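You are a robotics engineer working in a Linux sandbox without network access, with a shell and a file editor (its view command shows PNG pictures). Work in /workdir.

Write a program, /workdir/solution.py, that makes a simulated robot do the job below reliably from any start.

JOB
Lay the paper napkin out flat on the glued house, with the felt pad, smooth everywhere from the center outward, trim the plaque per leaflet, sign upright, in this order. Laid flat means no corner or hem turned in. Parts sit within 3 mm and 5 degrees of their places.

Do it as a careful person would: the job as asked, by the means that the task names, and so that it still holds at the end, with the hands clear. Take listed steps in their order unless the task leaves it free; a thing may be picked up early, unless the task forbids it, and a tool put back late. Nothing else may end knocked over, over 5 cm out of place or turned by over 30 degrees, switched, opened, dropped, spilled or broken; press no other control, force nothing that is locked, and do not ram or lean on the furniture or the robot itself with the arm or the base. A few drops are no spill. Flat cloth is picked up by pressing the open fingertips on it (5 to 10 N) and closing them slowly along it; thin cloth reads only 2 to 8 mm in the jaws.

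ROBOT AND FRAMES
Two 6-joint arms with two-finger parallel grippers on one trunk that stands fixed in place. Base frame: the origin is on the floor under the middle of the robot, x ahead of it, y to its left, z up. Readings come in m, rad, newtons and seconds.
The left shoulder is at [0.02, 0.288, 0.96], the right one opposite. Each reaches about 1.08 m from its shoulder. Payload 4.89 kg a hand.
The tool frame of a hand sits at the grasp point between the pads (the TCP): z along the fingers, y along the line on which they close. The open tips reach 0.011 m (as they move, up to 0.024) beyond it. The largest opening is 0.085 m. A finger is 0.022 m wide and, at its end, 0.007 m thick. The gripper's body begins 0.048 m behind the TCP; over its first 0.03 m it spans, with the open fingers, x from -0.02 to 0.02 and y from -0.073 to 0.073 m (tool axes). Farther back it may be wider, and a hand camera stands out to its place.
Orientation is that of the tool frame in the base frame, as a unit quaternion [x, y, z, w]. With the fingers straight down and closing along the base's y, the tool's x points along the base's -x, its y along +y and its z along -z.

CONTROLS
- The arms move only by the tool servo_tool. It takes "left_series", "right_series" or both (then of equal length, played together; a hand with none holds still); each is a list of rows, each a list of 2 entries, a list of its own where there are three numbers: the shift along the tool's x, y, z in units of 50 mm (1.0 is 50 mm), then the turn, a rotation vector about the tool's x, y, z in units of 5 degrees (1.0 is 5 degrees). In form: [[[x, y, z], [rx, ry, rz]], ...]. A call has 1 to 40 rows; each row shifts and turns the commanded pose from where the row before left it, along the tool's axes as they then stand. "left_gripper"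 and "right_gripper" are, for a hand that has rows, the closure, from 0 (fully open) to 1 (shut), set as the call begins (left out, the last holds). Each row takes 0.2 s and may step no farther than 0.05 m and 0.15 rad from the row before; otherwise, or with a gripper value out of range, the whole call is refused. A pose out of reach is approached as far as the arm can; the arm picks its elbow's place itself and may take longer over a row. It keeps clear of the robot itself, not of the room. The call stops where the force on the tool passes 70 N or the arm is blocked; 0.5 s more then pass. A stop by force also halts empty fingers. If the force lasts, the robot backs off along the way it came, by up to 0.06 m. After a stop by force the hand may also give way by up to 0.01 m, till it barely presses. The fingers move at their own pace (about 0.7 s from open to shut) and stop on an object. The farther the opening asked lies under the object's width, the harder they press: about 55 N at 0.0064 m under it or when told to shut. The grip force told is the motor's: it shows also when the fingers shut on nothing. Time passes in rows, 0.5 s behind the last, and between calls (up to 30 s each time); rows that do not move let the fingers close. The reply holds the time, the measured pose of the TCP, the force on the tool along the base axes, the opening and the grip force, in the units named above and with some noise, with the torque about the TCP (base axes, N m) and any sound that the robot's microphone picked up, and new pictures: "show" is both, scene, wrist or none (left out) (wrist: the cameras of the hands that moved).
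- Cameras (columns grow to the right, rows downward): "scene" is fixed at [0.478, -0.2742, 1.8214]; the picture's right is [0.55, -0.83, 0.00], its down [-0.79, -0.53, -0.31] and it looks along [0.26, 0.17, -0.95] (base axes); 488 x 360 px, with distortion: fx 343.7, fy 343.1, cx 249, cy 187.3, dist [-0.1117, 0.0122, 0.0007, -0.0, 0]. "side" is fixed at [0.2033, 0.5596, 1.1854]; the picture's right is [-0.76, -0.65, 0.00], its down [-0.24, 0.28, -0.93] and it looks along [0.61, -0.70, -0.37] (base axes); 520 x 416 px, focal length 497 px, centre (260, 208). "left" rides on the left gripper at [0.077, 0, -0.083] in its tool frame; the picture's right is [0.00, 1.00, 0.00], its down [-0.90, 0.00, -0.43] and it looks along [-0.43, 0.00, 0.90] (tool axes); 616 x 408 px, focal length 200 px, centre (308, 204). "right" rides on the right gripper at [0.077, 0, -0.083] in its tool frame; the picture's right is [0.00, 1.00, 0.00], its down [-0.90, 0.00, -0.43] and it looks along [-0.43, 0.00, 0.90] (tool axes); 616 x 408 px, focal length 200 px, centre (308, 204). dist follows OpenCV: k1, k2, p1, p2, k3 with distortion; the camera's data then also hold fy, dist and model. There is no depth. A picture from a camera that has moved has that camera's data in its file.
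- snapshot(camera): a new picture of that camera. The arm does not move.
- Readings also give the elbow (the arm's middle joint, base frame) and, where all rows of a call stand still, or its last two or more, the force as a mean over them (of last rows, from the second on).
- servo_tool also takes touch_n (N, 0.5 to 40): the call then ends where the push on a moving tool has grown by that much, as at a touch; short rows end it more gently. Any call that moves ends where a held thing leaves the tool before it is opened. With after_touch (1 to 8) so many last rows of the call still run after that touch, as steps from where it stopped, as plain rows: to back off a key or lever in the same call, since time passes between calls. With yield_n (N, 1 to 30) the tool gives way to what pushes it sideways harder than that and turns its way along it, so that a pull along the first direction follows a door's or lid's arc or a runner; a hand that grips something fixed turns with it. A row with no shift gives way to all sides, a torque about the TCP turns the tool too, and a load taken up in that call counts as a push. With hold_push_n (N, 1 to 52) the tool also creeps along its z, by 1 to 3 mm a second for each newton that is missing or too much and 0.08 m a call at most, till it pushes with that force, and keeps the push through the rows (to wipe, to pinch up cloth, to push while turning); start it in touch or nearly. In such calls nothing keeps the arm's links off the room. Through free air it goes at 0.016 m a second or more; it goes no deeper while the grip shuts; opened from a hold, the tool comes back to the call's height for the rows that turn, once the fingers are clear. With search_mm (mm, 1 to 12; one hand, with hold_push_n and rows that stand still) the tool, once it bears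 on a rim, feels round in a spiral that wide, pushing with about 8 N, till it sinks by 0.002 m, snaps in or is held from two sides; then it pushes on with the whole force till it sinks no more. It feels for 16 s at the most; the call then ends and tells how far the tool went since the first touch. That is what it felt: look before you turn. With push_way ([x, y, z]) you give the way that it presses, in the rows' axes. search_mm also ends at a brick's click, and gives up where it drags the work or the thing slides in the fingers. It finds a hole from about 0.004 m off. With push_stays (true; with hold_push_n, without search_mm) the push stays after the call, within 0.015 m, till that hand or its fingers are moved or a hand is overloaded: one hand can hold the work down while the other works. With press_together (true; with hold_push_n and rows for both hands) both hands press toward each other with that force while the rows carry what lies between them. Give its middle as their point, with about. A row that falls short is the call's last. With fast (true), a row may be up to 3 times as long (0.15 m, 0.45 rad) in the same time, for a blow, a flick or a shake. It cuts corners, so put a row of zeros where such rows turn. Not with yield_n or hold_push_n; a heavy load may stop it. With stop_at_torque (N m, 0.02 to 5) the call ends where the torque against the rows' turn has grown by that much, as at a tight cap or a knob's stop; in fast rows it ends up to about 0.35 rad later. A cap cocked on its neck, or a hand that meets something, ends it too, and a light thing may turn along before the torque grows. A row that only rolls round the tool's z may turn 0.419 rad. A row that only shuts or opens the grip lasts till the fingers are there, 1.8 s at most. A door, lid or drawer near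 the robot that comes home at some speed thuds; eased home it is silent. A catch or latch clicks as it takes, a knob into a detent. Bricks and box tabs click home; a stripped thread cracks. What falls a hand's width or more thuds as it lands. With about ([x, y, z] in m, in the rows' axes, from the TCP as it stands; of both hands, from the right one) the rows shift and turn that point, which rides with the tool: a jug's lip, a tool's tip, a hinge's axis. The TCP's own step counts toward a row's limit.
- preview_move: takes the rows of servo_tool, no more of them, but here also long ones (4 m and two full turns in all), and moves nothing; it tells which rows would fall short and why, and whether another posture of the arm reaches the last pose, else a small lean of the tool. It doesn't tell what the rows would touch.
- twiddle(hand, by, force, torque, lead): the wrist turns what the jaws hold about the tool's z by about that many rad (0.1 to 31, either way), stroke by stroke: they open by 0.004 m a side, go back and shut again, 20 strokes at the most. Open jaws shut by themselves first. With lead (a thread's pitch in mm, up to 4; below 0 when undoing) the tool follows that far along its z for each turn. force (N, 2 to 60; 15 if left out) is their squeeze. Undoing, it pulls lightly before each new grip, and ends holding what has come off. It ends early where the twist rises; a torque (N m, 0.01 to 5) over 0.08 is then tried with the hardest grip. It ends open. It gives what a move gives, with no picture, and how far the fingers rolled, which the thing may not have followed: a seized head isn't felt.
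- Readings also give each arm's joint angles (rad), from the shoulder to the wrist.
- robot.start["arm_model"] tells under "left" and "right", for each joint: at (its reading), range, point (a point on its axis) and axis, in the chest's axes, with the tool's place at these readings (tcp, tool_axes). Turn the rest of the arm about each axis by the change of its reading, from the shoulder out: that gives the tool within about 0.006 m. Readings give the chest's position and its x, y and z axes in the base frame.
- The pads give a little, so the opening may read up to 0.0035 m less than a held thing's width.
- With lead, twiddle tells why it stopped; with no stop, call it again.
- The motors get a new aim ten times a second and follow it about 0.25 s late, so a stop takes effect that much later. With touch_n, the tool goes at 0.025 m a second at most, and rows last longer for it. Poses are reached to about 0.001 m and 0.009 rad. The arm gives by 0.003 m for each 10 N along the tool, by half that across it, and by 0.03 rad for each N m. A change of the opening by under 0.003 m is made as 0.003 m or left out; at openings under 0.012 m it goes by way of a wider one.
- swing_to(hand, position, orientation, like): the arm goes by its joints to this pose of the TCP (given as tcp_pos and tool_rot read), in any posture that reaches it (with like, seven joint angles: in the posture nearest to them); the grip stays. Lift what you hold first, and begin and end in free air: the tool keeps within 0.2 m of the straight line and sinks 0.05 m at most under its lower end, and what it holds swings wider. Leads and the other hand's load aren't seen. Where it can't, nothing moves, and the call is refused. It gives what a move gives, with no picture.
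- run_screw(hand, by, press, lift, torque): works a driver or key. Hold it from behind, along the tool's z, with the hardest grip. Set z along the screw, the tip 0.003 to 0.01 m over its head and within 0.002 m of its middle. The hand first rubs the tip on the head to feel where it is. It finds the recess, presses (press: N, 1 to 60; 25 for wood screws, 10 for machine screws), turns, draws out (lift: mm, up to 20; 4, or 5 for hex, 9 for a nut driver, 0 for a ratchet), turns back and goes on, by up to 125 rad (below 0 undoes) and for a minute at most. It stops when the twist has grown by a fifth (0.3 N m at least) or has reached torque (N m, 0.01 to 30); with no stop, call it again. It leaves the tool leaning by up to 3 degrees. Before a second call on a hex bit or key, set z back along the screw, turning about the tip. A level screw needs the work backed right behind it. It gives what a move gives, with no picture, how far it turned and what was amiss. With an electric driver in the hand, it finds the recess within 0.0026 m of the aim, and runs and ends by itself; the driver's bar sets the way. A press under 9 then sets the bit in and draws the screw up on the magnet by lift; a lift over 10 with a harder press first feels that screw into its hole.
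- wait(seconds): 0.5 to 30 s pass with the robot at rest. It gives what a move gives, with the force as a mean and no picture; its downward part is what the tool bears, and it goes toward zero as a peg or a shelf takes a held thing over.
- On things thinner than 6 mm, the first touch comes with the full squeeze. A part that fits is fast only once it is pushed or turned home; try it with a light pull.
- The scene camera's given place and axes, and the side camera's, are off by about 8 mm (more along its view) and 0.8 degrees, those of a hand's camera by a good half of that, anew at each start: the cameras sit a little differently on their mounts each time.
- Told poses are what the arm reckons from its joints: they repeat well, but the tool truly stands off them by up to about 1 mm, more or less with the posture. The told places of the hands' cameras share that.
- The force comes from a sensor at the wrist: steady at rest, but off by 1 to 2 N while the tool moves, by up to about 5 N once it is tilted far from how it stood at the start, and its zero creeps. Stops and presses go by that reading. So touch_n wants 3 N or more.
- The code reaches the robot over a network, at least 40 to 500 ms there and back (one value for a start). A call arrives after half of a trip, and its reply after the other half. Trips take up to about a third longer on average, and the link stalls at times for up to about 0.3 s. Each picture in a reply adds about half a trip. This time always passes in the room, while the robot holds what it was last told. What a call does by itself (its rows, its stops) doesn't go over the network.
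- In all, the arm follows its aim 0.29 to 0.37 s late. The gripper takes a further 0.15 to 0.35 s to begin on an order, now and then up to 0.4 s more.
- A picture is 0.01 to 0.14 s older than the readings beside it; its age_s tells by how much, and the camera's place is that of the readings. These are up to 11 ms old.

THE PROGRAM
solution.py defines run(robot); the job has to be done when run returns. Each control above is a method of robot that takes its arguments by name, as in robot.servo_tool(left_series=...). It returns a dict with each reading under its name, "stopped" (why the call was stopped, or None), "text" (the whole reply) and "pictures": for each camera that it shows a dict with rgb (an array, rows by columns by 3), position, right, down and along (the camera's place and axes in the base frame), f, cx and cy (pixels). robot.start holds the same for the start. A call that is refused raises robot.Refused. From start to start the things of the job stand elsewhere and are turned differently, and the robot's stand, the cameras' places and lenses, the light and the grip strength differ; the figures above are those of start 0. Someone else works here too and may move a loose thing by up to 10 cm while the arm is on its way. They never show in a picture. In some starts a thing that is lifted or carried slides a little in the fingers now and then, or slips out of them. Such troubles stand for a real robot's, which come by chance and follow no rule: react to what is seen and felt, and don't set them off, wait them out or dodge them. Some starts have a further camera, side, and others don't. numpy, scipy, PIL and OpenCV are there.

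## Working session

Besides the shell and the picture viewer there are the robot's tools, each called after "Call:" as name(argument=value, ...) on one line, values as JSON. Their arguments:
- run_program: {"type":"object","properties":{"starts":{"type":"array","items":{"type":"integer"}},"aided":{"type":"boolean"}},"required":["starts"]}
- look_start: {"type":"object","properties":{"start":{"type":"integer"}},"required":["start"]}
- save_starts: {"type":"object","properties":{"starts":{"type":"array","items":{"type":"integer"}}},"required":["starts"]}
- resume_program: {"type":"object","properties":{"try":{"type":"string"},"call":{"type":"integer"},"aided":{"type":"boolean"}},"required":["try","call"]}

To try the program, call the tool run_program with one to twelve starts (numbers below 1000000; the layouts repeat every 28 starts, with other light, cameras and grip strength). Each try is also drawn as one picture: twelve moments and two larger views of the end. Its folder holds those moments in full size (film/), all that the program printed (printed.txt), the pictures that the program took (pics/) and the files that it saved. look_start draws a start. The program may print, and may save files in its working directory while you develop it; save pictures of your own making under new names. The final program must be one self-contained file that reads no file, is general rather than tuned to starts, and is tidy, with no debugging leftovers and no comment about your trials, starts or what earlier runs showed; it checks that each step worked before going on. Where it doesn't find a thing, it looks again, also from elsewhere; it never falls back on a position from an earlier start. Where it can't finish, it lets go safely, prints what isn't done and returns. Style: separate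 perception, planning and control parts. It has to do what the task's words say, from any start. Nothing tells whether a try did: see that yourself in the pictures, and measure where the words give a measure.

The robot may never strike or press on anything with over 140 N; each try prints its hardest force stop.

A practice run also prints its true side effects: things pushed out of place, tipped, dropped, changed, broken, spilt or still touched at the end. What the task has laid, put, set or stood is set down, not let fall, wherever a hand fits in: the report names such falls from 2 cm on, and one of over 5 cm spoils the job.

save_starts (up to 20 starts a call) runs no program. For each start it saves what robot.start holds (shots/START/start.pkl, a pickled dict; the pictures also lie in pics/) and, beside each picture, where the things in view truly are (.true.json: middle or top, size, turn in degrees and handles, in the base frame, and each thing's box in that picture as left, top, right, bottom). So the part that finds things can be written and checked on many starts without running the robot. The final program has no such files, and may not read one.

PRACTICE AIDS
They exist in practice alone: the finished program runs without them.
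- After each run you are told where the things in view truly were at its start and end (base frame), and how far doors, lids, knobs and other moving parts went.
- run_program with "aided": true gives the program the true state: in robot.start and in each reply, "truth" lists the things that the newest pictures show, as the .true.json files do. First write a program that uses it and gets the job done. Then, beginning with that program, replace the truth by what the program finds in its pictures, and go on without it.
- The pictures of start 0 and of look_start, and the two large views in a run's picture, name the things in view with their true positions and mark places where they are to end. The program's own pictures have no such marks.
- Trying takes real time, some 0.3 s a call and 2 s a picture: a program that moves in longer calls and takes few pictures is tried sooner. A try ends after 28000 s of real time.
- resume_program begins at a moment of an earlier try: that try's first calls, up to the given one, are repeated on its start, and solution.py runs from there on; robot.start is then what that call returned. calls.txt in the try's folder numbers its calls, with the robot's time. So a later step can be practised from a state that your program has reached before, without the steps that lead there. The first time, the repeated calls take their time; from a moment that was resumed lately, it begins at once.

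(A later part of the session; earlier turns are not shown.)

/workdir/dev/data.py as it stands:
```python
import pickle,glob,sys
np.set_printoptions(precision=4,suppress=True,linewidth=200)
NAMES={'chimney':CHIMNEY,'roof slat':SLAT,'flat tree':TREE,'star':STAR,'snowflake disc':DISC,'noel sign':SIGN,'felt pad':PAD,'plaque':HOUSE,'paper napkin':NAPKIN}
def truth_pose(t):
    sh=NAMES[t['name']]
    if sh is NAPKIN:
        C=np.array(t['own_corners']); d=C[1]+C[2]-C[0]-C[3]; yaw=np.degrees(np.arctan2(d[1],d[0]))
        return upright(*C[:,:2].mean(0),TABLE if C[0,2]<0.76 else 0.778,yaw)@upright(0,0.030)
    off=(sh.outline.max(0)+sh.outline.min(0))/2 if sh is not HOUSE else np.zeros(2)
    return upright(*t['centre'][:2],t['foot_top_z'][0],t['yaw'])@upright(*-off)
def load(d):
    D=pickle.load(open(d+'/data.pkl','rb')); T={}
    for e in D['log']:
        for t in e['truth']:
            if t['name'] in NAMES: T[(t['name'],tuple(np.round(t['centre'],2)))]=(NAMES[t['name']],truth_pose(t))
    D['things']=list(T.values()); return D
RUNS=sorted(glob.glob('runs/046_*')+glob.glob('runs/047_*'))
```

```bash
cd /workdir; cat src/f_arm.py src/g_work.py
```

```text
# ======================================================================================
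# Control
# ======================================================================================

ROW_TIME = 0.2
STILL = [[0, 0, 0], [0, 0, 0]]


class Link:
    """The robot and its newest readings."""

    def __init__(self, robot):
        self.robot = robot
        self.readings = dict(robot.start)

    def servo(self, **arguments):
        reply = self.robot.servo_tool(**arguments)
        self.readings.update(reply)
        return reply["stopped"] or ""


class Arm:
    """Moves one hand and takes pictures with its camera."""

    def __init__(self, link, side):
        start = link.robot.start
        self.link, self.side = link, side
        self.kinematics = Kinematics(start["arm_model"][side], np.array(start["chest position"]))
        self.eye = Eye(inverse(self.pose) @ camera_pose(start["pictures"][side]))
        self.grasp = None

    def reading(self, name):
        return self.link.readings[f"{self.side}_{name}"]

    @property
    def pose(self):
        rotation = Rotation.from_quat(self.reading("tool_rot")).as_matrix()
        return pose_of(self.reading("tcp_pos"), rotation)

    @property
    def opening(self):
        return self.reading("width")

    @property
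    def holds(self):
        """Whether the fingers press on something as wide as what they took."""
        width = self.grasp.grip.width * MM
        wide = max(width - 8 * MM, width / 2) < self.opening < width + 6 * MM
        return wide and self.reading("finger_force") > 0.3

    @property
    def load(self):
        """What is in the hand, as a list of (shape, pose)."""
        return [(self.grasp.thing.shape, self.pose @ inverse(self.grasp.tool))] if self.grasp else []

    def look(self):
        picture = self.link.robot.snapshot(camera=self.side)["pictures"][self.side]
        return View(picture, self.eye, self.opening)

    def rows_to(self, goal, speed):
        start = self.pose
        for count in itertools.count(int(distance(start, goal) / speed / ROW_TIME) + 1):
            poses = [self.kinematics.between(start, goal, k / count) for k in range(1, count + 1)]
            steps = [inverse(a) @ b for a, b in zip([start, *poses], poses)]
            if max(np.linalg.norm(turn_of(step)) for step in steps) < min(0.14, 0.06 + 0.6 * speed):
                return [[list(step[:3, 3] / 0.05), list(np.degrees(turn_of(step)) / 5)] for step in steps]

    def play(self, rows, opening=None, **options):
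        """Runs the rows and tells whether they ended at a touch."""
        if opening is not None:
            options[self.side + "_gripper"] = float(np.clip(1 - opening / FULL_OPENING, 0, 1))
        for first in range(0, len(rows), 40):
            stopped = self.link.servo(**{self.side + "_series": rows[first:first + 40]}, **options)
            if self.grasp and not self.holds:
                raise Dropped(f"the {self.grasp.thing.shape.name} slipped from the {self.side} hand")
            if "left the tool" in stopped:
                return False
            if stopped and not {"touch_n", "search_mm"} & set(options):
                raise Trouble(f"the {self.side} arm was stopped: {stopped}")
            if stopped:
                return True
        return False

    def move(self, goal, speed=0.2, opening=None, within=3 * MM):
        """Goes straight to a pose, and corrects what is left of the way if that is too much."""
        for attempt in range(3):
            there = distance(self.pose, goal) < within and angle_between(self.pose, goal) < 500 * within
            if there and (attempt or opening is None):
                return
            self.play(self.rows_to(goal, speed) + [STILL], opening)
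        if distance(self.pose, goal) > 10 * MM:
            raise Trouble(f"the {self.side} arm doesn't get where it is sent")

    def rise(self, height, speed=0.08):
        self.move(raised(self.pose, height), speed)

    def set_opening(self, opening):
        """Opens or shuts the fingers; they are told again if they were halted on their way."""
        for _ in range(4):
            self.play([STILL] * 5, opening)
            if not self.link.readings["stopped"]:
                break

    def close_gently(self, width):
        """Shuts the fingers on a thing of that width with a few newtons."""
        asked = width - 1.1 * MM
        for _ in range(5):
            self.set_opening(asked)
            squeeze = self.reading("finger_force")
            note("gentle", "%.2f" % (asked / MM), self.opening, squeeze)
            if 1.0 < squeeze < 6.0:
                return
            self.set_opening(asked + 6 * MM)
            asked += 0.15 * MM * np.sign(squeeze - 3.0)

    def feel_to(self, goal, force, speed=0.01):
        """Goes slowly toward a pose and tells whether something was touched on the way."""
        return self.play(self.rows_to(goal, speed), touch_n=force)

    def press(self, force, seconds, **options):
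        """Presses straight down."""
        self.press_along(force, [STILL] * round(seconds / ROW_TIME), **options)

    def press_along(self, force, rows, **options):
        self.play(rows, hold_push_n=force, push_way=list(-self.pose[2, :3]), **options)


SWEEP = (("left", 0.62, 0.42, 8), ("right", 0.62, -0.12, 8), ("right", 0.76, -0.30, -8),
         ("right", 0.62, -0.48, 8), ("left", 0.76, 0.24, -8), ("left", 0.62, 0.06, 8))
ROUND_VIEWS = ((0.26, 0, 10), (0.20, -90, -5), (0.17, 0, 0), (0.20, 75, 15), (0.24, 170, -15))
FOUND = 0.4


class Hands:
    """Finds things on the table, takes them and puts them down."""

    def __init__(self, robot):
        link = Link(robot)
        self.arms = {side: Arm(link, side) for side in HANDS}
        self.bench = None
        self.planner = Planner(None, {side: arm.kinematics for side, arm in self.arms.items()})

    # ---- Getting about

    def travel(self, arm, goal, opening=None, speed=0.2):
        widest = max(arm.opening, opening or 0)
        for pose in self.planner.route(arm.side, arm.pose, goal, widest, arm.grasp):
            upward = np.linalg.norm((pose - arm.pose)[:2, 3]) < 3 * MM
            arm.move(pose, min(speed, 0.1) if upward else speed, None if upward else opening)
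        if opening and abs(arm.opening - opening) > 3 * MM:
            arm.set_opening(opening)

    def park(self, side):
        if distance(self.arms[side].pose, PARKED[side]) > 0.02:
            self.travel(self.arms[side], PARKED[side])

    def alone(self, side):
        """The arm of a side, with the other one out of its way."""
        self.park(other_hand(side))
        return self.arms[side]

    # ---- Looking

    def sweep(self):
        """Views of the whole table from high above it."""
        views = []
        for side, x, y, lean in SWEEP:
            self.arms[side].move(camera_at((x, y, 1.13), 0, lean), opening=FULL_OPENING)
            views.append(self.arms[side].look())
        return views

    def survey(self):
        """Finds the plaque, learns from it how the cameras sit, and then finds everything else."""
        views = self.sweep()
        own = {side: [view for view in views if view.eye is arm.eye] for side, arm in self.arms.items()}
        for side, arm in self.arms.items():
            arm.eye.wood = table_tint(own[side])
        houses = sightings(HOUSE, views, WORKTOP, count=2)
        if not houses:
            raise Trouble("the plaque was not found")
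        plaque = {side: self.calibrate(side, houses[0].pose, own[side]) for side in HANDS}
        found = find_things(views, plaque["left"])
        clutter = survey_clutter(views, [(BOARD, plaque["left"]), (HOUSE, plaque["left"]), *found],
                                 plaque["left"])
        self.bench = self.planner.bench = Bench(plaque, [Thing(*item) for item in found], *clutter)

    def calibrate(self, side, plaque, far_views):
        """Looks at the plaque from all round; its pose as this hand measures it."""
        arm, views = self.arms[side], []
        for height, yaw, lean in ROUND_VIEWS:
            yaw *= -1 if side == "left" else 1
            pose = self.planner.viewpoint(side, plaque[:3, 3] + HOUSE_TOP * UP, height, yaw, lean)
            if pose is not None:
                arm.move(pose)
                views.append(arm.look())
        house, board = (HOUSE, np.eye(4)), (BOARD, np.eye(4))
        fit = fit_pose([house], plaque, views, searches=(16, 8, 4, 2), calibrate=True)
        fit = fit_pose([house, board], fit.pose, views + far_views, searches=(4, 2, 2), calibrate=True)
        note("calib", side, "%.2f" % fit.support, truth_error(HOUSE, fit.pose))
        if fit.support < FOUND:
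            raise Trouble("the plaque could not be measured")
        if side == "left":
            arm.move(PARKED[side])
        return fit.pose

    def look_on(self, point, height, side=None):
        """An arm and its view from above a point; the nearer arm unless one is asked for."""
        side = side or HANDS[int(point[1] < 0.04)]
        for side in (side, other_hand(side)):
            pose = self.planner.viewpoint(side, point, height)
            if pose is not None:
                arm = self.alone(side)
                self.travel(arm, pose, None if arm.grasp else FULL_OPENING)
                return arm, arm.look()
        raise Trouble("a spot is out of sight")

    def locate(self, thing, side=None):
        """Measures from near by where a thing lies. If it isn't there, it is looked for."""
        for _ in range(4):
            expected = thing.pose
            view = self.look_on(expected[:3, 3], 0.20, side)[1]
            area = Area.around(expected[:3, 3], 0.16, 2 * MM)
            fits = sightings(thing.shape, [view], area, count=2, avoid=self.bench.solids("left", thing))
            note("locate", thing.shape.name, [("%.2f" % fit.support, truth_error(thing.shape, fit.pose)) for fit in fits])
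            if fits and fits[0].support > FOUND:
                thing.pose = read_marking(thing.shape, fits[0].pose, view)
                if distance(thing.pose, expected) < 40 * MM:
                    return view
            else:
                self.search(thing)
                side = None
        raise Trouble(f"the {thing.shape.name} was not found")

    def search(self, thing):
        """Looks all over the table for a thing that isn't where it was thought to be."""
        for side in HANDS:
            self.park(side)
        avoid = self.bench.solids("left", thing)
        fits = sightings(thing.shape, self.sweep(), WORKTOP, avoid=avoid)
        fits = [fit for fit in fits if distance(fit.pose, thing.pose) > 20 * MM]
        if fits:
            thing.pose = fits[0].pose

    def still_there(self, arm, thing):
        """Whether the hand's camera shows the thing where it was. If so, it is measured anew."""
        view = arm.look()
        fit = fit_pose([(thing.shape, np.eye(4))], thing.pose, [view], searches=(10, 5, 2, 2))
        note("there", thing.shape.name, "%.2f" % fit.support, brief(inverse(thing.pose) @ fit.pose), truth_error(thing.shape, fit.pose))
        if fit.support < FOUND or distance(fit.pose, thing.pose) > 6 * MM:
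            return False
        thing.pose = read_marking(DISC, fit.pose, view) if thing.shape is DISC else fit.pose
        return True

    def follow_plaque(self, side=None):
        """Measures the plaque anew from above it, for it slides easily. Gives its pose and the view."""
        arm, view = self.look_on(self.bench.plaque["left"][:3, 3] + HOUSE_TOP * UP, 0.21, side)
        side = arm.side
        fit = fit_pose(self.bench.assembly, self.bench.plaque[side], [view], searches=(14, 8, 4, 2, 2),
                       blockers=arm.load)
        note("follow", side, "%.2f" % fit.support, brief(inverse(self.bench.plaque[side]) @ fit.pose), truth_error(HOUSE, fit.pose), napkin_truth())
        self.bench.move_plaque(fit.pose @ inverse(self.bench.plaque[side]))
        return fit.pose, view

    # ---- Taking and putting down

    def fetch(self, thing, aims):
        """Takes a thing in a grasp that suits one of the aims, by way of a stopover if need be."""
        for _ in range(6):
            grasp = self.planner.transfer(thing, aims)[1]
            self.locate(thing, grasp and grasp.side)
            cost, grasp, pose = self.planner.transfer(thing, aims)
            stopovers = self.planner.stopovers(thing, aims) if cost > 3.5 else []
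            detour = self.planner.transfer(thing, stopovers, limit=cost - 2.5)
            if detour[1]:
                _, grasp, pose = detour
            if not grasp:
                raise Trouble(f"there is no way to take the {thing.shape.name}")
            note("fetch", thing.shape.name, grasp.side, grasp.grip, "lean %.0f cost %.1f" % (np.degrees(np.arcsin(-grasp.tool[2, 0])), cost), "via" if detour[1] else "")
            thing.pose = pose
            if self.take(grasp):
                if not detour[1]:
                    return self.arms[grasp.side]
                self.set_down(self.arms[grasp.side], stopovers)
        raise Trouble(f"the {thing.shape.name} could not be taken")

    def take(self, grasp):
        """Takes a thing and lifts it a little. False if it has moved or wasn't caught."""
        arm, thing = self.alone(grasp.side), grasp.thing
        above = thing.shape.height - grasp.grip.tips * MM + 12 * MM
        self.travel(arm, raised(thing.pose @ grasp.tool, above), grasp.opening, 0.15)
        if self.still_there(arm, thing):
            arm.move(raised(thing.pose @ grasp.tool, above - 6 * MM), 0.03)
            down = not arm.feel_to(thing.pose @ grasp.tool, 6, 0.025)
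            if down and self.still_there(arm, thing) and self.grip(arm, grasp):
                arm.rise(15 * MM, 0.05)
                self.check_hold(arm)
                return True
        self.let_go(arm, grasp)
        return False

    def grip(self, arm, grasp):
        if grasp.thing.shape is PAD:
            arm.close_gently(grasp.grip.width * MM)
        else:
            arm.set_opening(0)
        grasp.tool = inverse(grasp.thing.pose) @ arm.pose
        arm.grasp = grasp
        note("grip", arm.opening, arm.reading("finger_force"))
        return arm.holds

    def check_hold(self, arm):
        """Measures how the thing sits in the fingers."""
        view, grasp = arm.look(), arm.grasp
        fit = fit_held(grasp.thing.shape, view.tool @ inverse(grasp.tool), view)
        note("  true", truth_error(grasp.thing.shape, fit.pose))
        if fit.support > FOUND:
            grasp.tool = inverse(fit.pose) @ view.tool
        return view

    def let_go(self, arm, grasp):
        arm.grasp = None
        arm.set_opening(grasp.opening)
        arm.rise(HOVER)

    def set_down(self, arm, aims):
        """Sets the thing in hand on the table, at the aim that suits its grasp best."""
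        grasp = arm.grasp
        cost, aim = self.planner.best_aim(grasp, aims)
        if cost == np.inf:
            raise Trouble(f"there is nowhere to put the {grasp.thing.shape.name}")
        self.travel(arm, raised(aim.poses[0] @ grasp.tool, 15 * MM), speed=0.12)
        self.check_hold(arm)
        arm.move(raised(aim.poses[0] @ grasp.tool, 6 * MM), 0.04)
        arm.feel_to(raised(aim.poses[0] @ grasp.tool, -6 * MM), 4)
        grasp.thing.pose = aim.poses[0]
        self.let_go(arm, grasp)
```

```bash
cd /workdir; cat src/h_paper.py src/i_trim.py; cat dev/mk.sh dev/debug.py dev/run_paper.py dev/run_parts.py; cat dev/show.py dev/nap.py
```

```text
class Paperer:
    """Lays the napkin on the house and smooths it."""

    def __init__(self, hands):
        self.hands, self.bench, self.planner = hands, hands.bench, hands.planner
        self.napkin = self.bench.the(NAPKIN)
        self.pad = self.bench.the(PAD)

    def lay(self):
        for _ in range(4):
            view = self.hands.locate(self.napkin, "left")
            self.print = Print(view, self.napkin.pose)
            grasp, down = self.planner.pinch(self.napkin)
            arm = self.hands.alone(grasp.side)
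            if self.pinch_up(arm, grasp):
                break
        else:
            raise Trouble("the napkin could not be picked up")
        arm.rise(0.116, 0.1)
        note("lifted", arm.opening, arm.look() and napkin_truth())
        arm.move(raised(down, arm.pose[2, 3] - down[2, 3]), 0.1)
        note("over", arm.opening, arm.look() and napkin_truth())
        arm.move(raised(down, 10 * MM), 0.05, within=0.7 * MM)
        note("low", arm.opening, arm.look() and napkin_truth())
        arm.feel_to(raised(down, -10 * MM), 3)
        arm.press(4, 0.6)
        arm.grasp = None
        for opening in (GATHER / 2, GATHER):
            arm.press(4, 0.6, opening=opening)
        arm.rise(48 * MM, 0.05)
        self.bench.loose.remove(self.napkin)
        self.inspect(arm.side)

    def inspect(self, side):
        """Measures how the napkin lies on the house: its pose in the plaque's axes."""
        plaque, view = self.hands.follow_plaque(side)
        fit = self.print.find(view, raised(plaque, HOUSE_TOP))
        self.lies = inverse(raised(plaque, HOUSE_TOP)) @ fit.pose
        note("PRINT", "%.2f flaw %.2f" % (fit.support, self.print.flaw(view, fit.pose)), brief(self.lies))

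    @property
    def misfit(self):
        """How far the napkin's worst corner is from that of the house."""
        return np.linalg.norm(transform(self.lies, NAPKIN.corners) - NAPKIN.corners, axis=1).max()

    def true_up(self, arm, plan):
        """Shifts the napkin under the pad till it matches the house."""
        for _ in range(3):
            if self.misfit < 2.5 * MM:
                return
            self.bring_over(arm, plan, [])
            plaque, end = self.bench.plaque[arm.side], self.hand_at(arm, plan, plan.CENTRE)
            start = plaque @ self.lies @ inverse(plaque) @ end
            self.touch_down(arm, start, 4)
            state = feel(arm, start)
            arm.press_along(4, arm.rows_to(end @ inverse(start) @ arm.pose, 0.004) + [STILL] * 2)
            note("shift", state, feel(arm, end), arm.reading("finger_force"))
            arm.rise(25 * MM)
            self.inspect(arm.side)

    def touch_down(self, arm, pose, force, hop=25 * MM):
        arm.move(raised(pose, hop), 0.1)
        arm.move(raised(pose, 3 * MM), 0.05)
        arm.press(force, 1.4)

    def pinch_up(self, arm, grasp):
        """Gathers a fold of the napkin between the fingertips; tells whether they have it."""
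        self.hands.travel(arm, raised(self.napkin.pose @ grasp.tool, 45 * MM), GATHER, 0.15)
        for height in (9 * MM, 6 * MM):
            if not self.hands.still_there(arm, self.napkin):
                return False
            arm.move(raised(self.napkin.pose @ grasp.tool, height), 0.05, within=0.7 * MM)
        arm.feel_to(raised(self.napkin.pose @ grasp.tool, -10 * MM), 3)
        arm.press(5, 1.2)
        for opening in (GATHER * 2 / 3, GATHER / 3, 0):
            arm.press(5, 0.6, opening=opening)
        arm.grasp = grasp
        note("pinch", arm.side, arm.opening, feel(arm, self.napkin.pose @ grasp.tool))
        if not arm.holds:
            self.hands.let_go(arm, grasp)
        return arm.grasp is not None

    def smooth(self):
        plan = Smoothing(self.bench)
        arm = self.hands.fetch(self.pad, plan.aims("left", [*plan.strokes("left"), *plan.dabs()]))
        self.home = self.pad.pose
        self.true_up(arm, plan)
        self.pat_down(arm, plan)
        self.inspect(arm.side)
        self.true_up(arm, plan)
        self.rub_half(arm, plan)
        aims = plan.aims("right", plan.strokes("right"))
        self.hands.set_down(arm, self.planner.stopovers(self.pad, aims))
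        self.inspect(arm.side)
        arm = self.hands.fetch(self.pad, aims)
        self.rub_half(arm, plan)
        aims = aims_at(PAD, self.home)
        if self.planner.best_aim(arm.grasp, aims)[0] > 3:
            self.hands.set_down(arm, self.planner.stopovers(self.pad, aims))
            arm = self.hands.fetch(self.pad, aims)
        self.hands.set_down(arm, aims)
        self.inspect(arm.side)

    def hand_at(self, arm, plan, spot):
        """The pose of the hand when the pad in it rests on a spot of the house."""
        poses = [plan.pad_at(arm.side, spot) @ turn @ arm.grasp.tool for turn in PAD.turns]
        return min(poses, key=lambda pose: angle_between(pose, arm.pose))

    def bring_over(self, arm, plan, spots):
        aim = self.planner.best_aim(arm.grasp, plan.aims(arm.side, spots))[1]
        self.hands.travel(arm, raised(aim.poses[0] @ arm.grasp.tool, HOVER), speed=0.12)
        self.hands.check_hold(arm)

    def pat_down(self, arm, plan):
        self.bring_over(arm, plan, plan.dabs())
        for spot in plan.dabs():
            down = self.hand_at(arm, plan, spot)
            self.touch_down(arm, down, 7)
            note("dab", spot / MM, feel(arm, down), arm.reading("finger_force"))
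            arm.rise(25 * MM)

    def rub_half(self, arm, plan):
        holder, ends = self.hands.arms[other_hand(arm.side)], plan.strokes(arm.side)
        self.bring_over(arm, plan, ends)
        aside = raised(self.hand_at(arm, plan, plan.CENTRE + 0.08 * plan.toward(arm.side)), HOVER)
        arm.move(aside, 0.1)
        hold = plan.holding(holder.side)
        self.hands.travel(holder, raised(hold, HOVER), SPREAD, 0.15)
        holder.move(raised(hold, 7 * MM), 0.05, within=1 * MM)
        holder.feel_to(raised(hold, -10 * MM), 4)
        holder.press(6, 1.0, push_stays=True)
        note("hold", feel(holder, hold), holder.look() and napkin_truth())
        for end in ends:
            down = self.hand_at(arm, plan, plan.CENTRE)
            self.touch_down(arm, down, 4, 15 * MM)
            way = self.hand_at(arm, plan, end) - down
            arm.press_along(4, arm.rows_to(shifted(arm.pose, way[:3, 3]), 0.022))
            state = feel(arm, self.hand_at(arm, plan, end))
            arm.rise(15 * MM)
            note("stroke", end / MM, state, arm.reading("finger_force"), np.array(holder.reading("ft_force")), holder.look() and napkin_truth())
        arm.move(aside, 0.1)
        holder.rise(HOVER, 0.05)
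        self.hands.park(holder.side)


class Trimmer:
    """Pushes the trimmings onto their pegs."""

    def __init__(self, hands):
        self.hands, self.bench, self.planner = hands, hands.bench, hands.planner

    def aims(self, shape, place, side="left"):
        return aims_at(shape, self.bench.plaque[side] @ place)

    def fit(self, shape, place):
        aims = self.aims(shape, place)
        things = [thing for thing in self.bench.loose if thing.shape is shape]
        thing = min(things, key=lambda thing: self.planner.transfer(thing, aims)[0])
        arm = self.hands.fetch(thing, aims)
        grasp = arm.grasp
        for _ in range(3):
            if self.insert(arm, place):
                break
        self.hands.let_go(arm, grasp)
        self.bench.loose.remove(thing)
        self.bench.fitted.append((shape, place))
        view = self.hands.follow_plaque(arm.side)[1]
        fit = fit_pose([(shape, np.eye(4))], self.bench.plaque[arm.side] @ place, [view], searches=(4, 2, 2))
        note("FITTED", shape.name, "%.2f" % fit.support, brief(inverse(self.bench.plaque[arm.side] @ place) @ fit.pose), truth_place(shape, place))

    def seat(self, arm, place):
        """The pose of the hand when the part in it is home."""
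        cost, aim = self.planner.best_aim(arm.grasp, self.aims(arm.grasp.thing.shape, place, arm.side))
        return aim.poses[0] @ arm.grasp.tool

    def insert(self, arm, place):
        grasp = arm.grasp
        beside = self.planner.way_in(grasp.thing.shape, place) @ place
        self.hands.travel(arm, raised(self.seat(arm, beside), HOVER), speed=0.12)
        self.hands.check_hold(arm)
        seat = self.seat(arm, place)
        arm.move(raised(self.seat(arm, beside), HOVER - 4 * MM), 0.03, within=1 * MM)
        if arm.feel_to(raised(self.seat(arm, beside), PEG_HEIGHT + 5 * MM), 4, 0.02):
            note("bump", feel(arm, seat))
            return False
        arm.move(raised(seat, PEG_HEIGHT + 4 * MM), 0.02, within=0.5 * MM)
        over = feel(arm, seat)
        arm.feel_to(seat, 4)
        touch = feel(arm, seat)
        arm.press(12, 1.6)
        note("over", over, "touch", touch, "press", feel(arm, seat))
        if arm.pose[2, 3] > seat[2, 3] + 4 * MM:
            arm.press(12, 1, search_mm=4)
            note("search", feel(arm, seat))
        if arm.pose[2, 3] > seat[2, 3] + 4 * MM:
            return False
        arm.press(3, 1.0)
        return True


#!/bin/bash
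# mk.sh MAIN : development build
cd /workdir && cat src/[a-y]_*.py $1 dev/debug.py > solution.py && python3 -c "import solution" && echo built
import pickle
np.set_printoptions(precision=1,suppress=True,linewidth=200)
TRUTH={}; LOG=[]; CLOCK=[0]; NOTES=open('notes.txt','w')
NAMES={'chimney':CHIMNEY,'roof slat':SLAT,'flat tree':TREE,'star':STAR,'snowflake disc':DISC,'noel sign':SIGN,'felt pad':PAD,'plaque':HOUSE,'paper napkin':NAPKIN}
def note(*a): print('%4.0f p%d'%(CLOCK[0],len(LOG)),*a,file=NOTES,flush=True)
def brief(d): return '(%.1f %.1f %.1f | %.1f %.1f %.1f)'%(*d[:3,3]*1e3,*np.degrees(turn_of(d)))
def truth_pose(t):
    sh=NAMES[t['name']]
    if sh is NAPKIN:
        C=np.array(t['own_corners']); d=C[1]+C[2]-C[0]-C[3]; yaw=np.degrees(np.arctan2(d[1],d[0]))
        return upright(*C[:,:2].mean(0),C[:,2].min(),yaw)@upright(0,0.030)
    off=(sh.outline.max(0)+sh.outline.min(0))/2 if sh is not HOUSE else np.zeros(2)
    return upright(*t['centre'][:2],t['foot_top_z'][0],t['yaw'])@upright(*-off)
def truth_error(shape,pose):
    T=[t for t in TRUTH.get('now',[]) if NAMES.get(t['name']) is shape]
    if not T: return ''
    t=min(T,key=lambda t:distance(truth_pose(t),pose)); d=inverse(truth_pose(t))@pose; per=360/shape.symmetry
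    return '[%.1f %.1f %.1f yaw%.1f tilt%s]'%(*(pose-truth_pose(t))[:3,3]*1e3,(yaw_of(d)+per/2)%per-per/2,t.get('tilt'))
def truth_place(shape,place):
    return truth_error(shape,truth_pose(TRUTH['plaque'])@place) if 'plaque' in TRUTH else ''
def napkin_truth():
    T=[t for t in TRUTH.get('now',[]) if t['name']=='paper napkin']
    if not T or 'plaque' not in TRUTH: return ''
    t=T[0]; P=truth_pose(TRUTH['plaque']); Q=transform(inverse(P),t['own_corners'])*1e3; d=inverse(P)@truth_pose(t)
    return 'nap d%s rot%.0f L%s z%s top%.0f open%s'%(d[:2,3]*1e3,yaw_of(d),np.round(np.linalg.norm(Q-np.roll(Q,-1,0),axis=1)-108).astype(int),np.round(Q[:,2]-38).astype(int),t['top_z']*1e3-778,t['lies_open'])
def feel(arm,seat):
    r=arm.link.readings; snd=[l for l in r['text'].split('\n') if 'sound' in l or 'click' in l or 'heard' in l]
    return '%s rot%.1f F%s %s'%((arm.pose-seat)[:3,3]*1e3,angle_between(arm.pose,seat),np.array(arm.reading('ft_force')),snd or '')
class Spy:
    def __init__(s,r): s.r=r; s.start=r.start; s.Refused=r.Refused; s.see(r.start)
    def see(s,r):
        if r.get('truth'):
            TRUTH['now']=r['truth']
            for t in r['truth']:
                if t['name']=='plaque': TRUTH['plaque']=t
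        CLOCK[0]=r.get('clock',CLOCK[0]); return r
    def snapshot(s,**k): return s.see(s.r.snapshot(**k))
    def servo_tool(s,**k):
        r=s.see(s.r.servo_tool(**k))
        if r['stopped'] and 'as much as' not in r['stopped']: note('STOP',r['stopped'])
        if 'thud' in r['text']: note('THUD')
        return r
_look=Arm.look
def look(self):
    v=_look(self); LOG.append(dict(side=self.side,rgb=cv2.imencode('.png',v.rgb.astype(np.uint8))[1],told=v.told,f=v.focal,c=v.centre,opening=v.opening,truth=TRUTH.get('now'),eye=self.eye.__dict__,
        held=self.grasp and (self.grasp.thing.shape.name,self.grasp.tool.copy()))); return v
Arm.look=look
_run=run
def run(robot):
    try: _run(Spy(robot))
    finally: pickle.dump(LOG,open('log.pkl','wb'))
def run(robot):
    hands=Hands(robot); hands.survey()
    p=Paperer(hands); p.lay(); p.smooth()
    for side in HANDS: hands.park(side)
def run(robot):
    hands=Hands(robot); hands.survey()
    note([(t.shape.name[:4],(t.pose[:2,3]*100).round().tolist()) for t in hands.bench.loose])
    tr=Trimmer(hands)
    for shape,place in PLACES: tr.fit(shape,place)
    for side in HANDS: hands.park(side)
exec(open('/workdir/dev/lib.py').read())
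V=logviews(sys.argv[1]); ims=[]
for p in map(int,sys.argv[3:]):
    v=V[p-1]; th=[(SHAPES[v.held[0]],v.tool@inverse(v.held[1]))] if v.held else []
    im=overlay(v,th,1,False); cv2.putText(im,'p%d'%p,(5,20),0,0.6,(0,255,0),2); ims.append(im)
sheet(ims,int(sys.argv[2]))
exec(open('/workdir/dev/lib.py').read())
# nap.py cols RUN:p,p,p RUN:p ... : the house top seen from above
area=Area((-.075,-.1),(.075,.1),0.5*MM); ims=[]
for a in sys.argv[2:]:
    r,ps=a.split(':'); V=logviews(r)
    for p in map(int,ps.split(',')):
        v=V[p-1 if p>0 else p]; T=[truth_pose(t) for t in v.truth if t['name']=='plaque'][0]
        im=sample(v.rgb,v.pixels_of(area,T@upright(z=.0385)))[...,::-1].astype(np.uint8).copy()
        cv2.polylines(im,[np.int32(area.index(GABLE))],True,(255,0,255),1); im=im[::-1].copy()
        cv2.putText(im,'%s p%d'%(r,p),(3,14),0,0.45,(0,255,0),1); ims.append(im)
sheet(ims,int(sys.argv[1]))
```

View /workdir/start0/pics/000_scene.png

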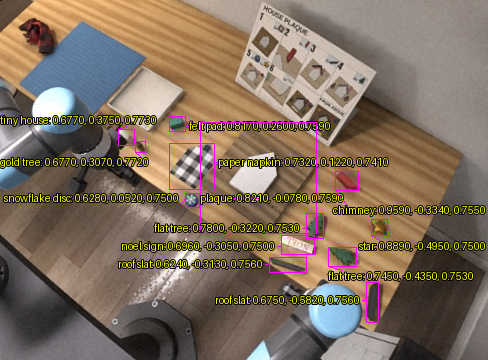

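```bash
cd /workdir; cat dev/x_base.py; cat dev/x_grip.py; cat dev/t9.py; cat dev/lib.py | head -60; ls runs | tail -5; for r in runs/060*; do echo $r; head -40 $r/notes.txt | cut -c1-200; done | head -70
```

```text
def true_of(name): return [truth_pose(t) for t in TRUTH['now'] if t['name']==name][0]
def lay_now(arm,P,v=70,w=19*MM,turn=4,back=4):
    nap=true_of('paper napkin'); nap[2,3]=TABLE
    hold=upright(0,v*MM)@pose_of(tip_reach(w)*UP,hand_down(90))
    arm.move(raised(nap@hold,.08),opening=w); arm.move(raised(nap@hold,.009),0.05,within=.7*MM); arm.move(raised(nap@hold,.006),0.05,within=.7*MM)
    arm.feel_to(raised(nap@hold,-.01),3); arm.press(5,1.2)
    for o in (w*2/3,w/3,0): arm.press(5,0.6,opening=o)
    at=lambda dy,dz: P@upright(0,(dy-back)*MM,HOUSE_TOP+dz*MM)@hold@upright(yaw=turn)
    arm.rise(0.16,0.1); arm.move(at(-110,120),0.1); arm.move(at(-110,105),.05); arm.move(at(-25,18),.05); arm.move(at(0,8),.05,within=.7*MM)
    arm.feel_to(at(0,-10),3); arm.press(4,0.6)
    for o in (w/2,w): arm.press(4,0.6,opening=o)
    arm.rise(0.08,0.05)
def take_pad(arm,T,lean,tips,hard):
    T=T.copy(); T[2,3]=TABLE; T=T if T[0,0]>0 else T@upright(yaw=180)
    axes=hand_down(0,lean); low=axes@[11*MM*np.sign(lean),0,tip_reach(28*MM)]
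    goal=T@pose_of(np.array([0,0,tips*MM])-low,axes)
    arm.move(raised(goal,.09),opening=48*MM); arm.move(raised(goal,.012),0.08); arm.move(goal,0.02,within=.6*MM)
    if hard: arm.set_opening(26*MM)
    else: arm.close_gently(28*MM)
    tool=inverse(T)@arm.pose; arm.rise(.09,.08); return tool
def tilts(arm,goal):
    d=np.degrees(turn_of(arm.pose@inverse(goal))); return 'tilt%5.2f%5.2f z%4.1f F%s T%s f%.0f'%(d[0],d[1],(arm.pose-goal)[2,3]*1e3,np.array(arm.reading('ft_force')),np.round(np.array(arm.reading('wrist_torque'))[:2]*100).astype(int),arm.reading('finger_force'))
def nap_off():
    return np.linalg.norm((inverse(truth_pose(TRUTH['plaque']))@true_of('paper napkin'))[:2,3])
VAR={3:[(0,4.8,0),(0,4.8,26),(16,4.8,0),(16,4.8,26),(-16,4.8,0),(24,4.8,0),(0,6,0),(0,7.5,0)],
     5:[(16,4.8,0),(16,4.8,26),(8,4.8,0),(-24,4.8,0),(0,6.5,0),(16,6.5,0),(0,10,0),(0,10,26)]}
def corners(): return np.array([t for t in TRUTH['now'] if t['name']=='paper napkin'][0]['own_corners'])*1e3
def grip_try(robot,grips):
    link=Link(robot); L=Arm(link,'left'); T=true_of('felt pad'); home=corners().mean(0)[:2]
    tool=take_pad(L,T,0,4.8,0); at=lambda xy,h=0: upright(*(xy+[15,0])*MM,TABLE+.5*MM+h*MM)@tool
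    L.move(at(home,60),.12)
    for lean,tips,g in grips:
        L.look(); c=corners().mean(0)[:2]; L.move(at(c,4),.05); L.feel_to(at(c,0.3),3); L.set_opening(.040); L.look()
        P=true_of('felt pad'); P=P if P[0,0]>0 else P@upright(yaw=180); P[2,3]=TABLE+.5*MM
        axes=hand_down(0,lean); low=axes@[11*MM*np.sign(lean),0,tip_reach(28*MM)]; G=P@pose_of(np.array([0,0,tips*MM])-low,axes)
        L.move(raised(G,.004),.03); L.move(G,.01,within=.4*MM); L.set_opening(g*MM)
        tool=inverse(P)@L.pose; out=['dz%.1f w%.1f'%((L.pose-G)[2,3]*1e3,L.opening*1e3)]; L.rise(.02); L.look(); n=corners(); out.append('re%s'%(n.mean(0)[:2]-c)); c=n
        for k in range(4):
            goal=at(c.mean(0)[:2]); L.move(raised(goal,.012),.05); L.move(raised(goal,.003),.05); L.press(4,1.4); z=(L.pose-goal)[2,3]*1e3; f=L.reading('finger_force'); L.rise(.02); L.look(); n=corners()
            d=(n-c).mean(0)[:2]; out.append('z%.1f %s'%(z,d)); c=n
            if np.linalg.norm(d)>4: break
        note((lean,tips,g),'f%.0f'%f,' | '.join(out),'top%.0f'%(c[:,2].max()-740))
        if c[:,2].max()>752 or np.linalg.norm(c.mean(0)[:2]-home)>35: return
def run(robot):
    k=which(robot); grip_try(robot,VAR[k])
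exec(open('dev/t7.py').read().split("if __name__")[0])
for k in range(28):
    t=time.time(); B,T=bench_of(k); pl=Planner(B,K); N=Thing(NAPKIN,truth_pose(T['paper napkin'])); B.loose.append(N); out=''
    s=pl.plaque_shift()
    if s is not None:
        side,p=pl.pull(s); B.move_plaque(pose_of(s)); P=B.plaque['left']
        g=[(outline_distance(BOARD.outline,transform(inverse(P)@t.pose,t.shape.top)[:,:2]).min()*1e3,t.shape.name) for t in B.loose]
        out+='shift %d %d (%d) %s lean%.0f gap %.0f %s again %s '%(*np.round(s[:2]*1e3),np.linalg.norm(s)*1e3,side[0],180-tilt_of(p),*min(g),pl.plaque_shift())
    g,d=pl.pinch(N); out+='pinch %s %.0f'%(g.side[0],g.cost); B.loose.remove(N)
    sm=Smoothing(B,K); pad=[t for t in B.loose if t.shape is PAD][0]; home=pad.pose
    L=sm.aims('left',sm.strokes('left')); c,g=pl.transfer(pad,L); out+=' n%d/%d/%d L %.1f'%(len(sm.dabs('left')),len(sm.strokes('left')),len(sm.strokes('right')),c)
    R=sm.aims('right',sm.strokes('right')); st=pl.stopovers(pad,R); c,a=pl.best_aim(g,st); out+=' put %.1f'%c; pad.pose=a.poses[0]
    c,g=pl.transfer(pad,R); H=[Aim([home])]; out+=' R %.1f home %.1f'%(c,pl.best_aim(g,H)[0]); c,a=pl.best_aim(g,pl.stopovers(pad,H)); out+=' via %.1f'%c
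    print(k,out,all(K[h].reaches(sm.holding(h)) for h in HANDS),'%.0fs'%(time.time()-t))
import glob as _g
exec(''.join(open(f).read() for f in sorted(_g.glob('/workdir/src/[a-e]_*.py')))+open('/workdir/dev/data.py').read())
import time
def mkviews(D):
    eyes={}; V=[]
    for e in D['log']:
        h=e['side']
        if h not in eyes: eyes[h]=Eye(inverse(e['tool'])@camera_pose(e['picture']))
        v=View(e['picture'],eyes[h],e['opening']); v.tag=e['tag']; v.side=h; V.append(v)
    for h in eyes: eyes[h].wood=table_tint([v for v in V if v.side==h and v.tag=='survey'])
    return eyes,V
def err(shape,p,T):
    d=inverse(T)@p; per=360/shape.symmetry
    return d[:2,3]*1e3,(yaw_of(d)+per/2)%per-per/2
def calibrated(D,show=False):
    eyes,V=mkviews(D); P={}; I=np.eye(4)
    f=sightings(HOUSE,[v for v in V if v.tag=='survey'],WORKTOP,count=2)[0]
    for h in HANDS:
        g=fit_pose([(HOUSE,I)],f.pose,[v for v in V if v.side==h and v.tag=='calib'],searches=(16,8,4,2),calibrate=True)
        g=fit_pose([(HOUSE,I),(BOARD,I)],g.pose,[v for v in V if v.side==h and v.tag in('calib','survey')],searches=(4,2,2),calibrate=True)
        P[h]=g.pose; T=[T for s,T in D['things'] if s is HOUSE][0]
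        if show: print(h,eyes[h].wood.round(2),'%.2f %.2f'%(f.support,g.support),'cam',(eyes[h].error[:3,3]*1e3).round(1),np.degrees(turn_of(eyes[h].error)).round(2),'house',np.round(g.pose[:2,3]*1e3-T[:2,3]*1e3,1),'%.2f'%err(HOUSE,g.pose,T)[1])
    return eyes,V,P
def cached(d):
    import os
    if not os.path.exists(d+'/cal.pkl'):
        D=load(d); eyes,V,P=calibrated(D); pickle.dump(({h:eyes[h].error for h in eyes},P),open(d+'/cal.pkl','wb'))
    D=load(d); eyes,V=mkviews(D); E,P=pickle.load(open(d+'/cal.pkl','rb'))
    for h in eyes: eyes[h].error=E[h]
    return D,eyes,V,P
def overlay(v,things,s=2,mask=True):
    im=cv2.resize(v.rgb[...,::-1].astype(np.uint8),None,fx=s,fy=s,interpolation=cv2.INTER_CUBIC); cl=v.clear()
    if mask:
        c,_=cv2.findContours(cv2.resize(v.clear(0),None,fx=s,fy=s,interpolation=cv2.INTER_NEAREST),cv2.RETR_LIST,cv2.CHAIN_APPROX_NONE); cv2.drawContours(im,c,-1,(0,255,255),1)
    for sh,T in things:
        for p in contour(sh,T,v,cl)[1]: cv2.circle(im,tuple(np.round((p*s-0.5)*16).astype(int)),12,(255,0,255),-1,shift=4)
    return im
def sheet(ims,cols,name='v/a.png'):
    H=max(i.shape[0] for i in ims); W=max(i.shape[1] for i in ims); M=np.zeros((-(-len(ims)//cols)*H,cols*W,3),np.uint8)
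    for k,i in enumerate(ims): M[k//cols*H:k//cols*H+i.shape[0],k%cols*W:k%cols*W+i.shape[1]]=i if i.ndim==3 else i[...,None]
    cv2.imwrite('/workdir/'+name,M)
SHAPES={s.name:s for s in NAMES.values()}
def logviews(d):
    V=[]
    for e in pickle.load(open(glob.glob('/workdir/runs/'+d)[0]+'/log.pkl','rb')):
        v=View.__new__(View); t=e['told']
        View.__init__(v,dict(rgb=cv2.imdecode(e['rgb'],1),position=t[:3,3],right=t[:3,0],down=t[:3,1],along=t[:3,2],f=e['f'],cx=e['c'][0],cy=e['c'][1]),Eye(**e['eye']),e['opening'])
        v.side=e['side']; v.truth=e['truth']; v.held=e['held']; V.append(v)
    return V
058_start3
058_start5
059_start3
059_start5
060_start8
runs/060_start8
   9 p1 gentle 26.90 0.0282 1.9
  16 p1 2 f1.9 | 3N z-0.4 w28.2 | 4N z-2.1 w29.1
  31 p2 gentle 26.90 0.0282 2.0
  52 p2 4 f2.0 | 3N z-0.7 w28.2 | 4N z-0.8 w28.2 | 5N z-0.8 w28.2 | 6N z-0.8 w28.2 | 7N z-0.8 w28.2 | 8N z-0.8 w28.2 | 9N z-0.9 w28.2
  66 p3 gentle 26.90 0.0282 3.9
  72 p3 6 f3.9 | 3N z-0.6 w28.2 | 4N z-2.5 w30.1
  87 p4 gentle 26.90 0.0282 4.8
 108 p4 -4 f4.8 | 3N z-0.2 w28.2 | 4N z-0.2 w28.2 | 5N z-0.2 w28.2 | 6N z-0.2 w28.2 | 7N z-0.2 w28.2 | 8N z-0.4 w28.2 | 9N z-0.4 w28.2
 124 p5 gentle 26.90 0.0282 4.2
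 144 p5 0 f4.2 | 3N z-0.1 w28.2 | 4N z-0.2 w28.2 | 5N z-0.2 w28.2 | 6N z-0.3 w28.2 | 7N z-0.3 w28.2 | 8N z-0.3 w28.2 | 9N z-0.3 w28.2
 160 p6 gentle 26.90 0.0282 4.0
 180 p6 3 f4.0 | 3N z-0.2 w28.2 | 4N z-0.3 w28.2 | 5N z-0.3 w28.2 | 6N z-0.5 w28.2 | 7N z-0.5 w28.2 | 8N z-0.8 w28.2 | 9N z-0.8 w28.2
 192 p6 20 r0.8962 (-0.2 -0.1 0.7 | 0.0 -0.2 -0.1) 3.8s 0.452 None
 193 p6 14 r0.9022 (0.2 -0.2 -0.2 | 0.0 -0.2 -0.1) 1.5s 0.387 None
 194 p6 10 r0.9062 (-0.2 0.6 -0.2 | -0.3 0.3 -0.1) 1.4s 0.283 None
 196 p6 7 r0.9092 (0.6 -0.5 1.0 | 0.1 0.2 0.5) 1.4s 0.248 None
 197 p6 5 r0.9112 (-0.8 -0.3 -0.5 | 0.0 -0.3 -0.1) 1.3s 0.225 None
 199 p6 3 r0.9132 (0.6 0.1 0.1 | 0.1 0.2 -0.1) 1.6s 0.171 None
 200 p6 1 r0.9152 (-0.5 0.3 -0.1 | 0.0 -0.3 -0.1) 1.3s 0.134 None
 202 p6 -2 r0.9182 (1.3 0.1 0.1 | 0.0 -0.3 -0.1) 1.6s 0.079 None
```

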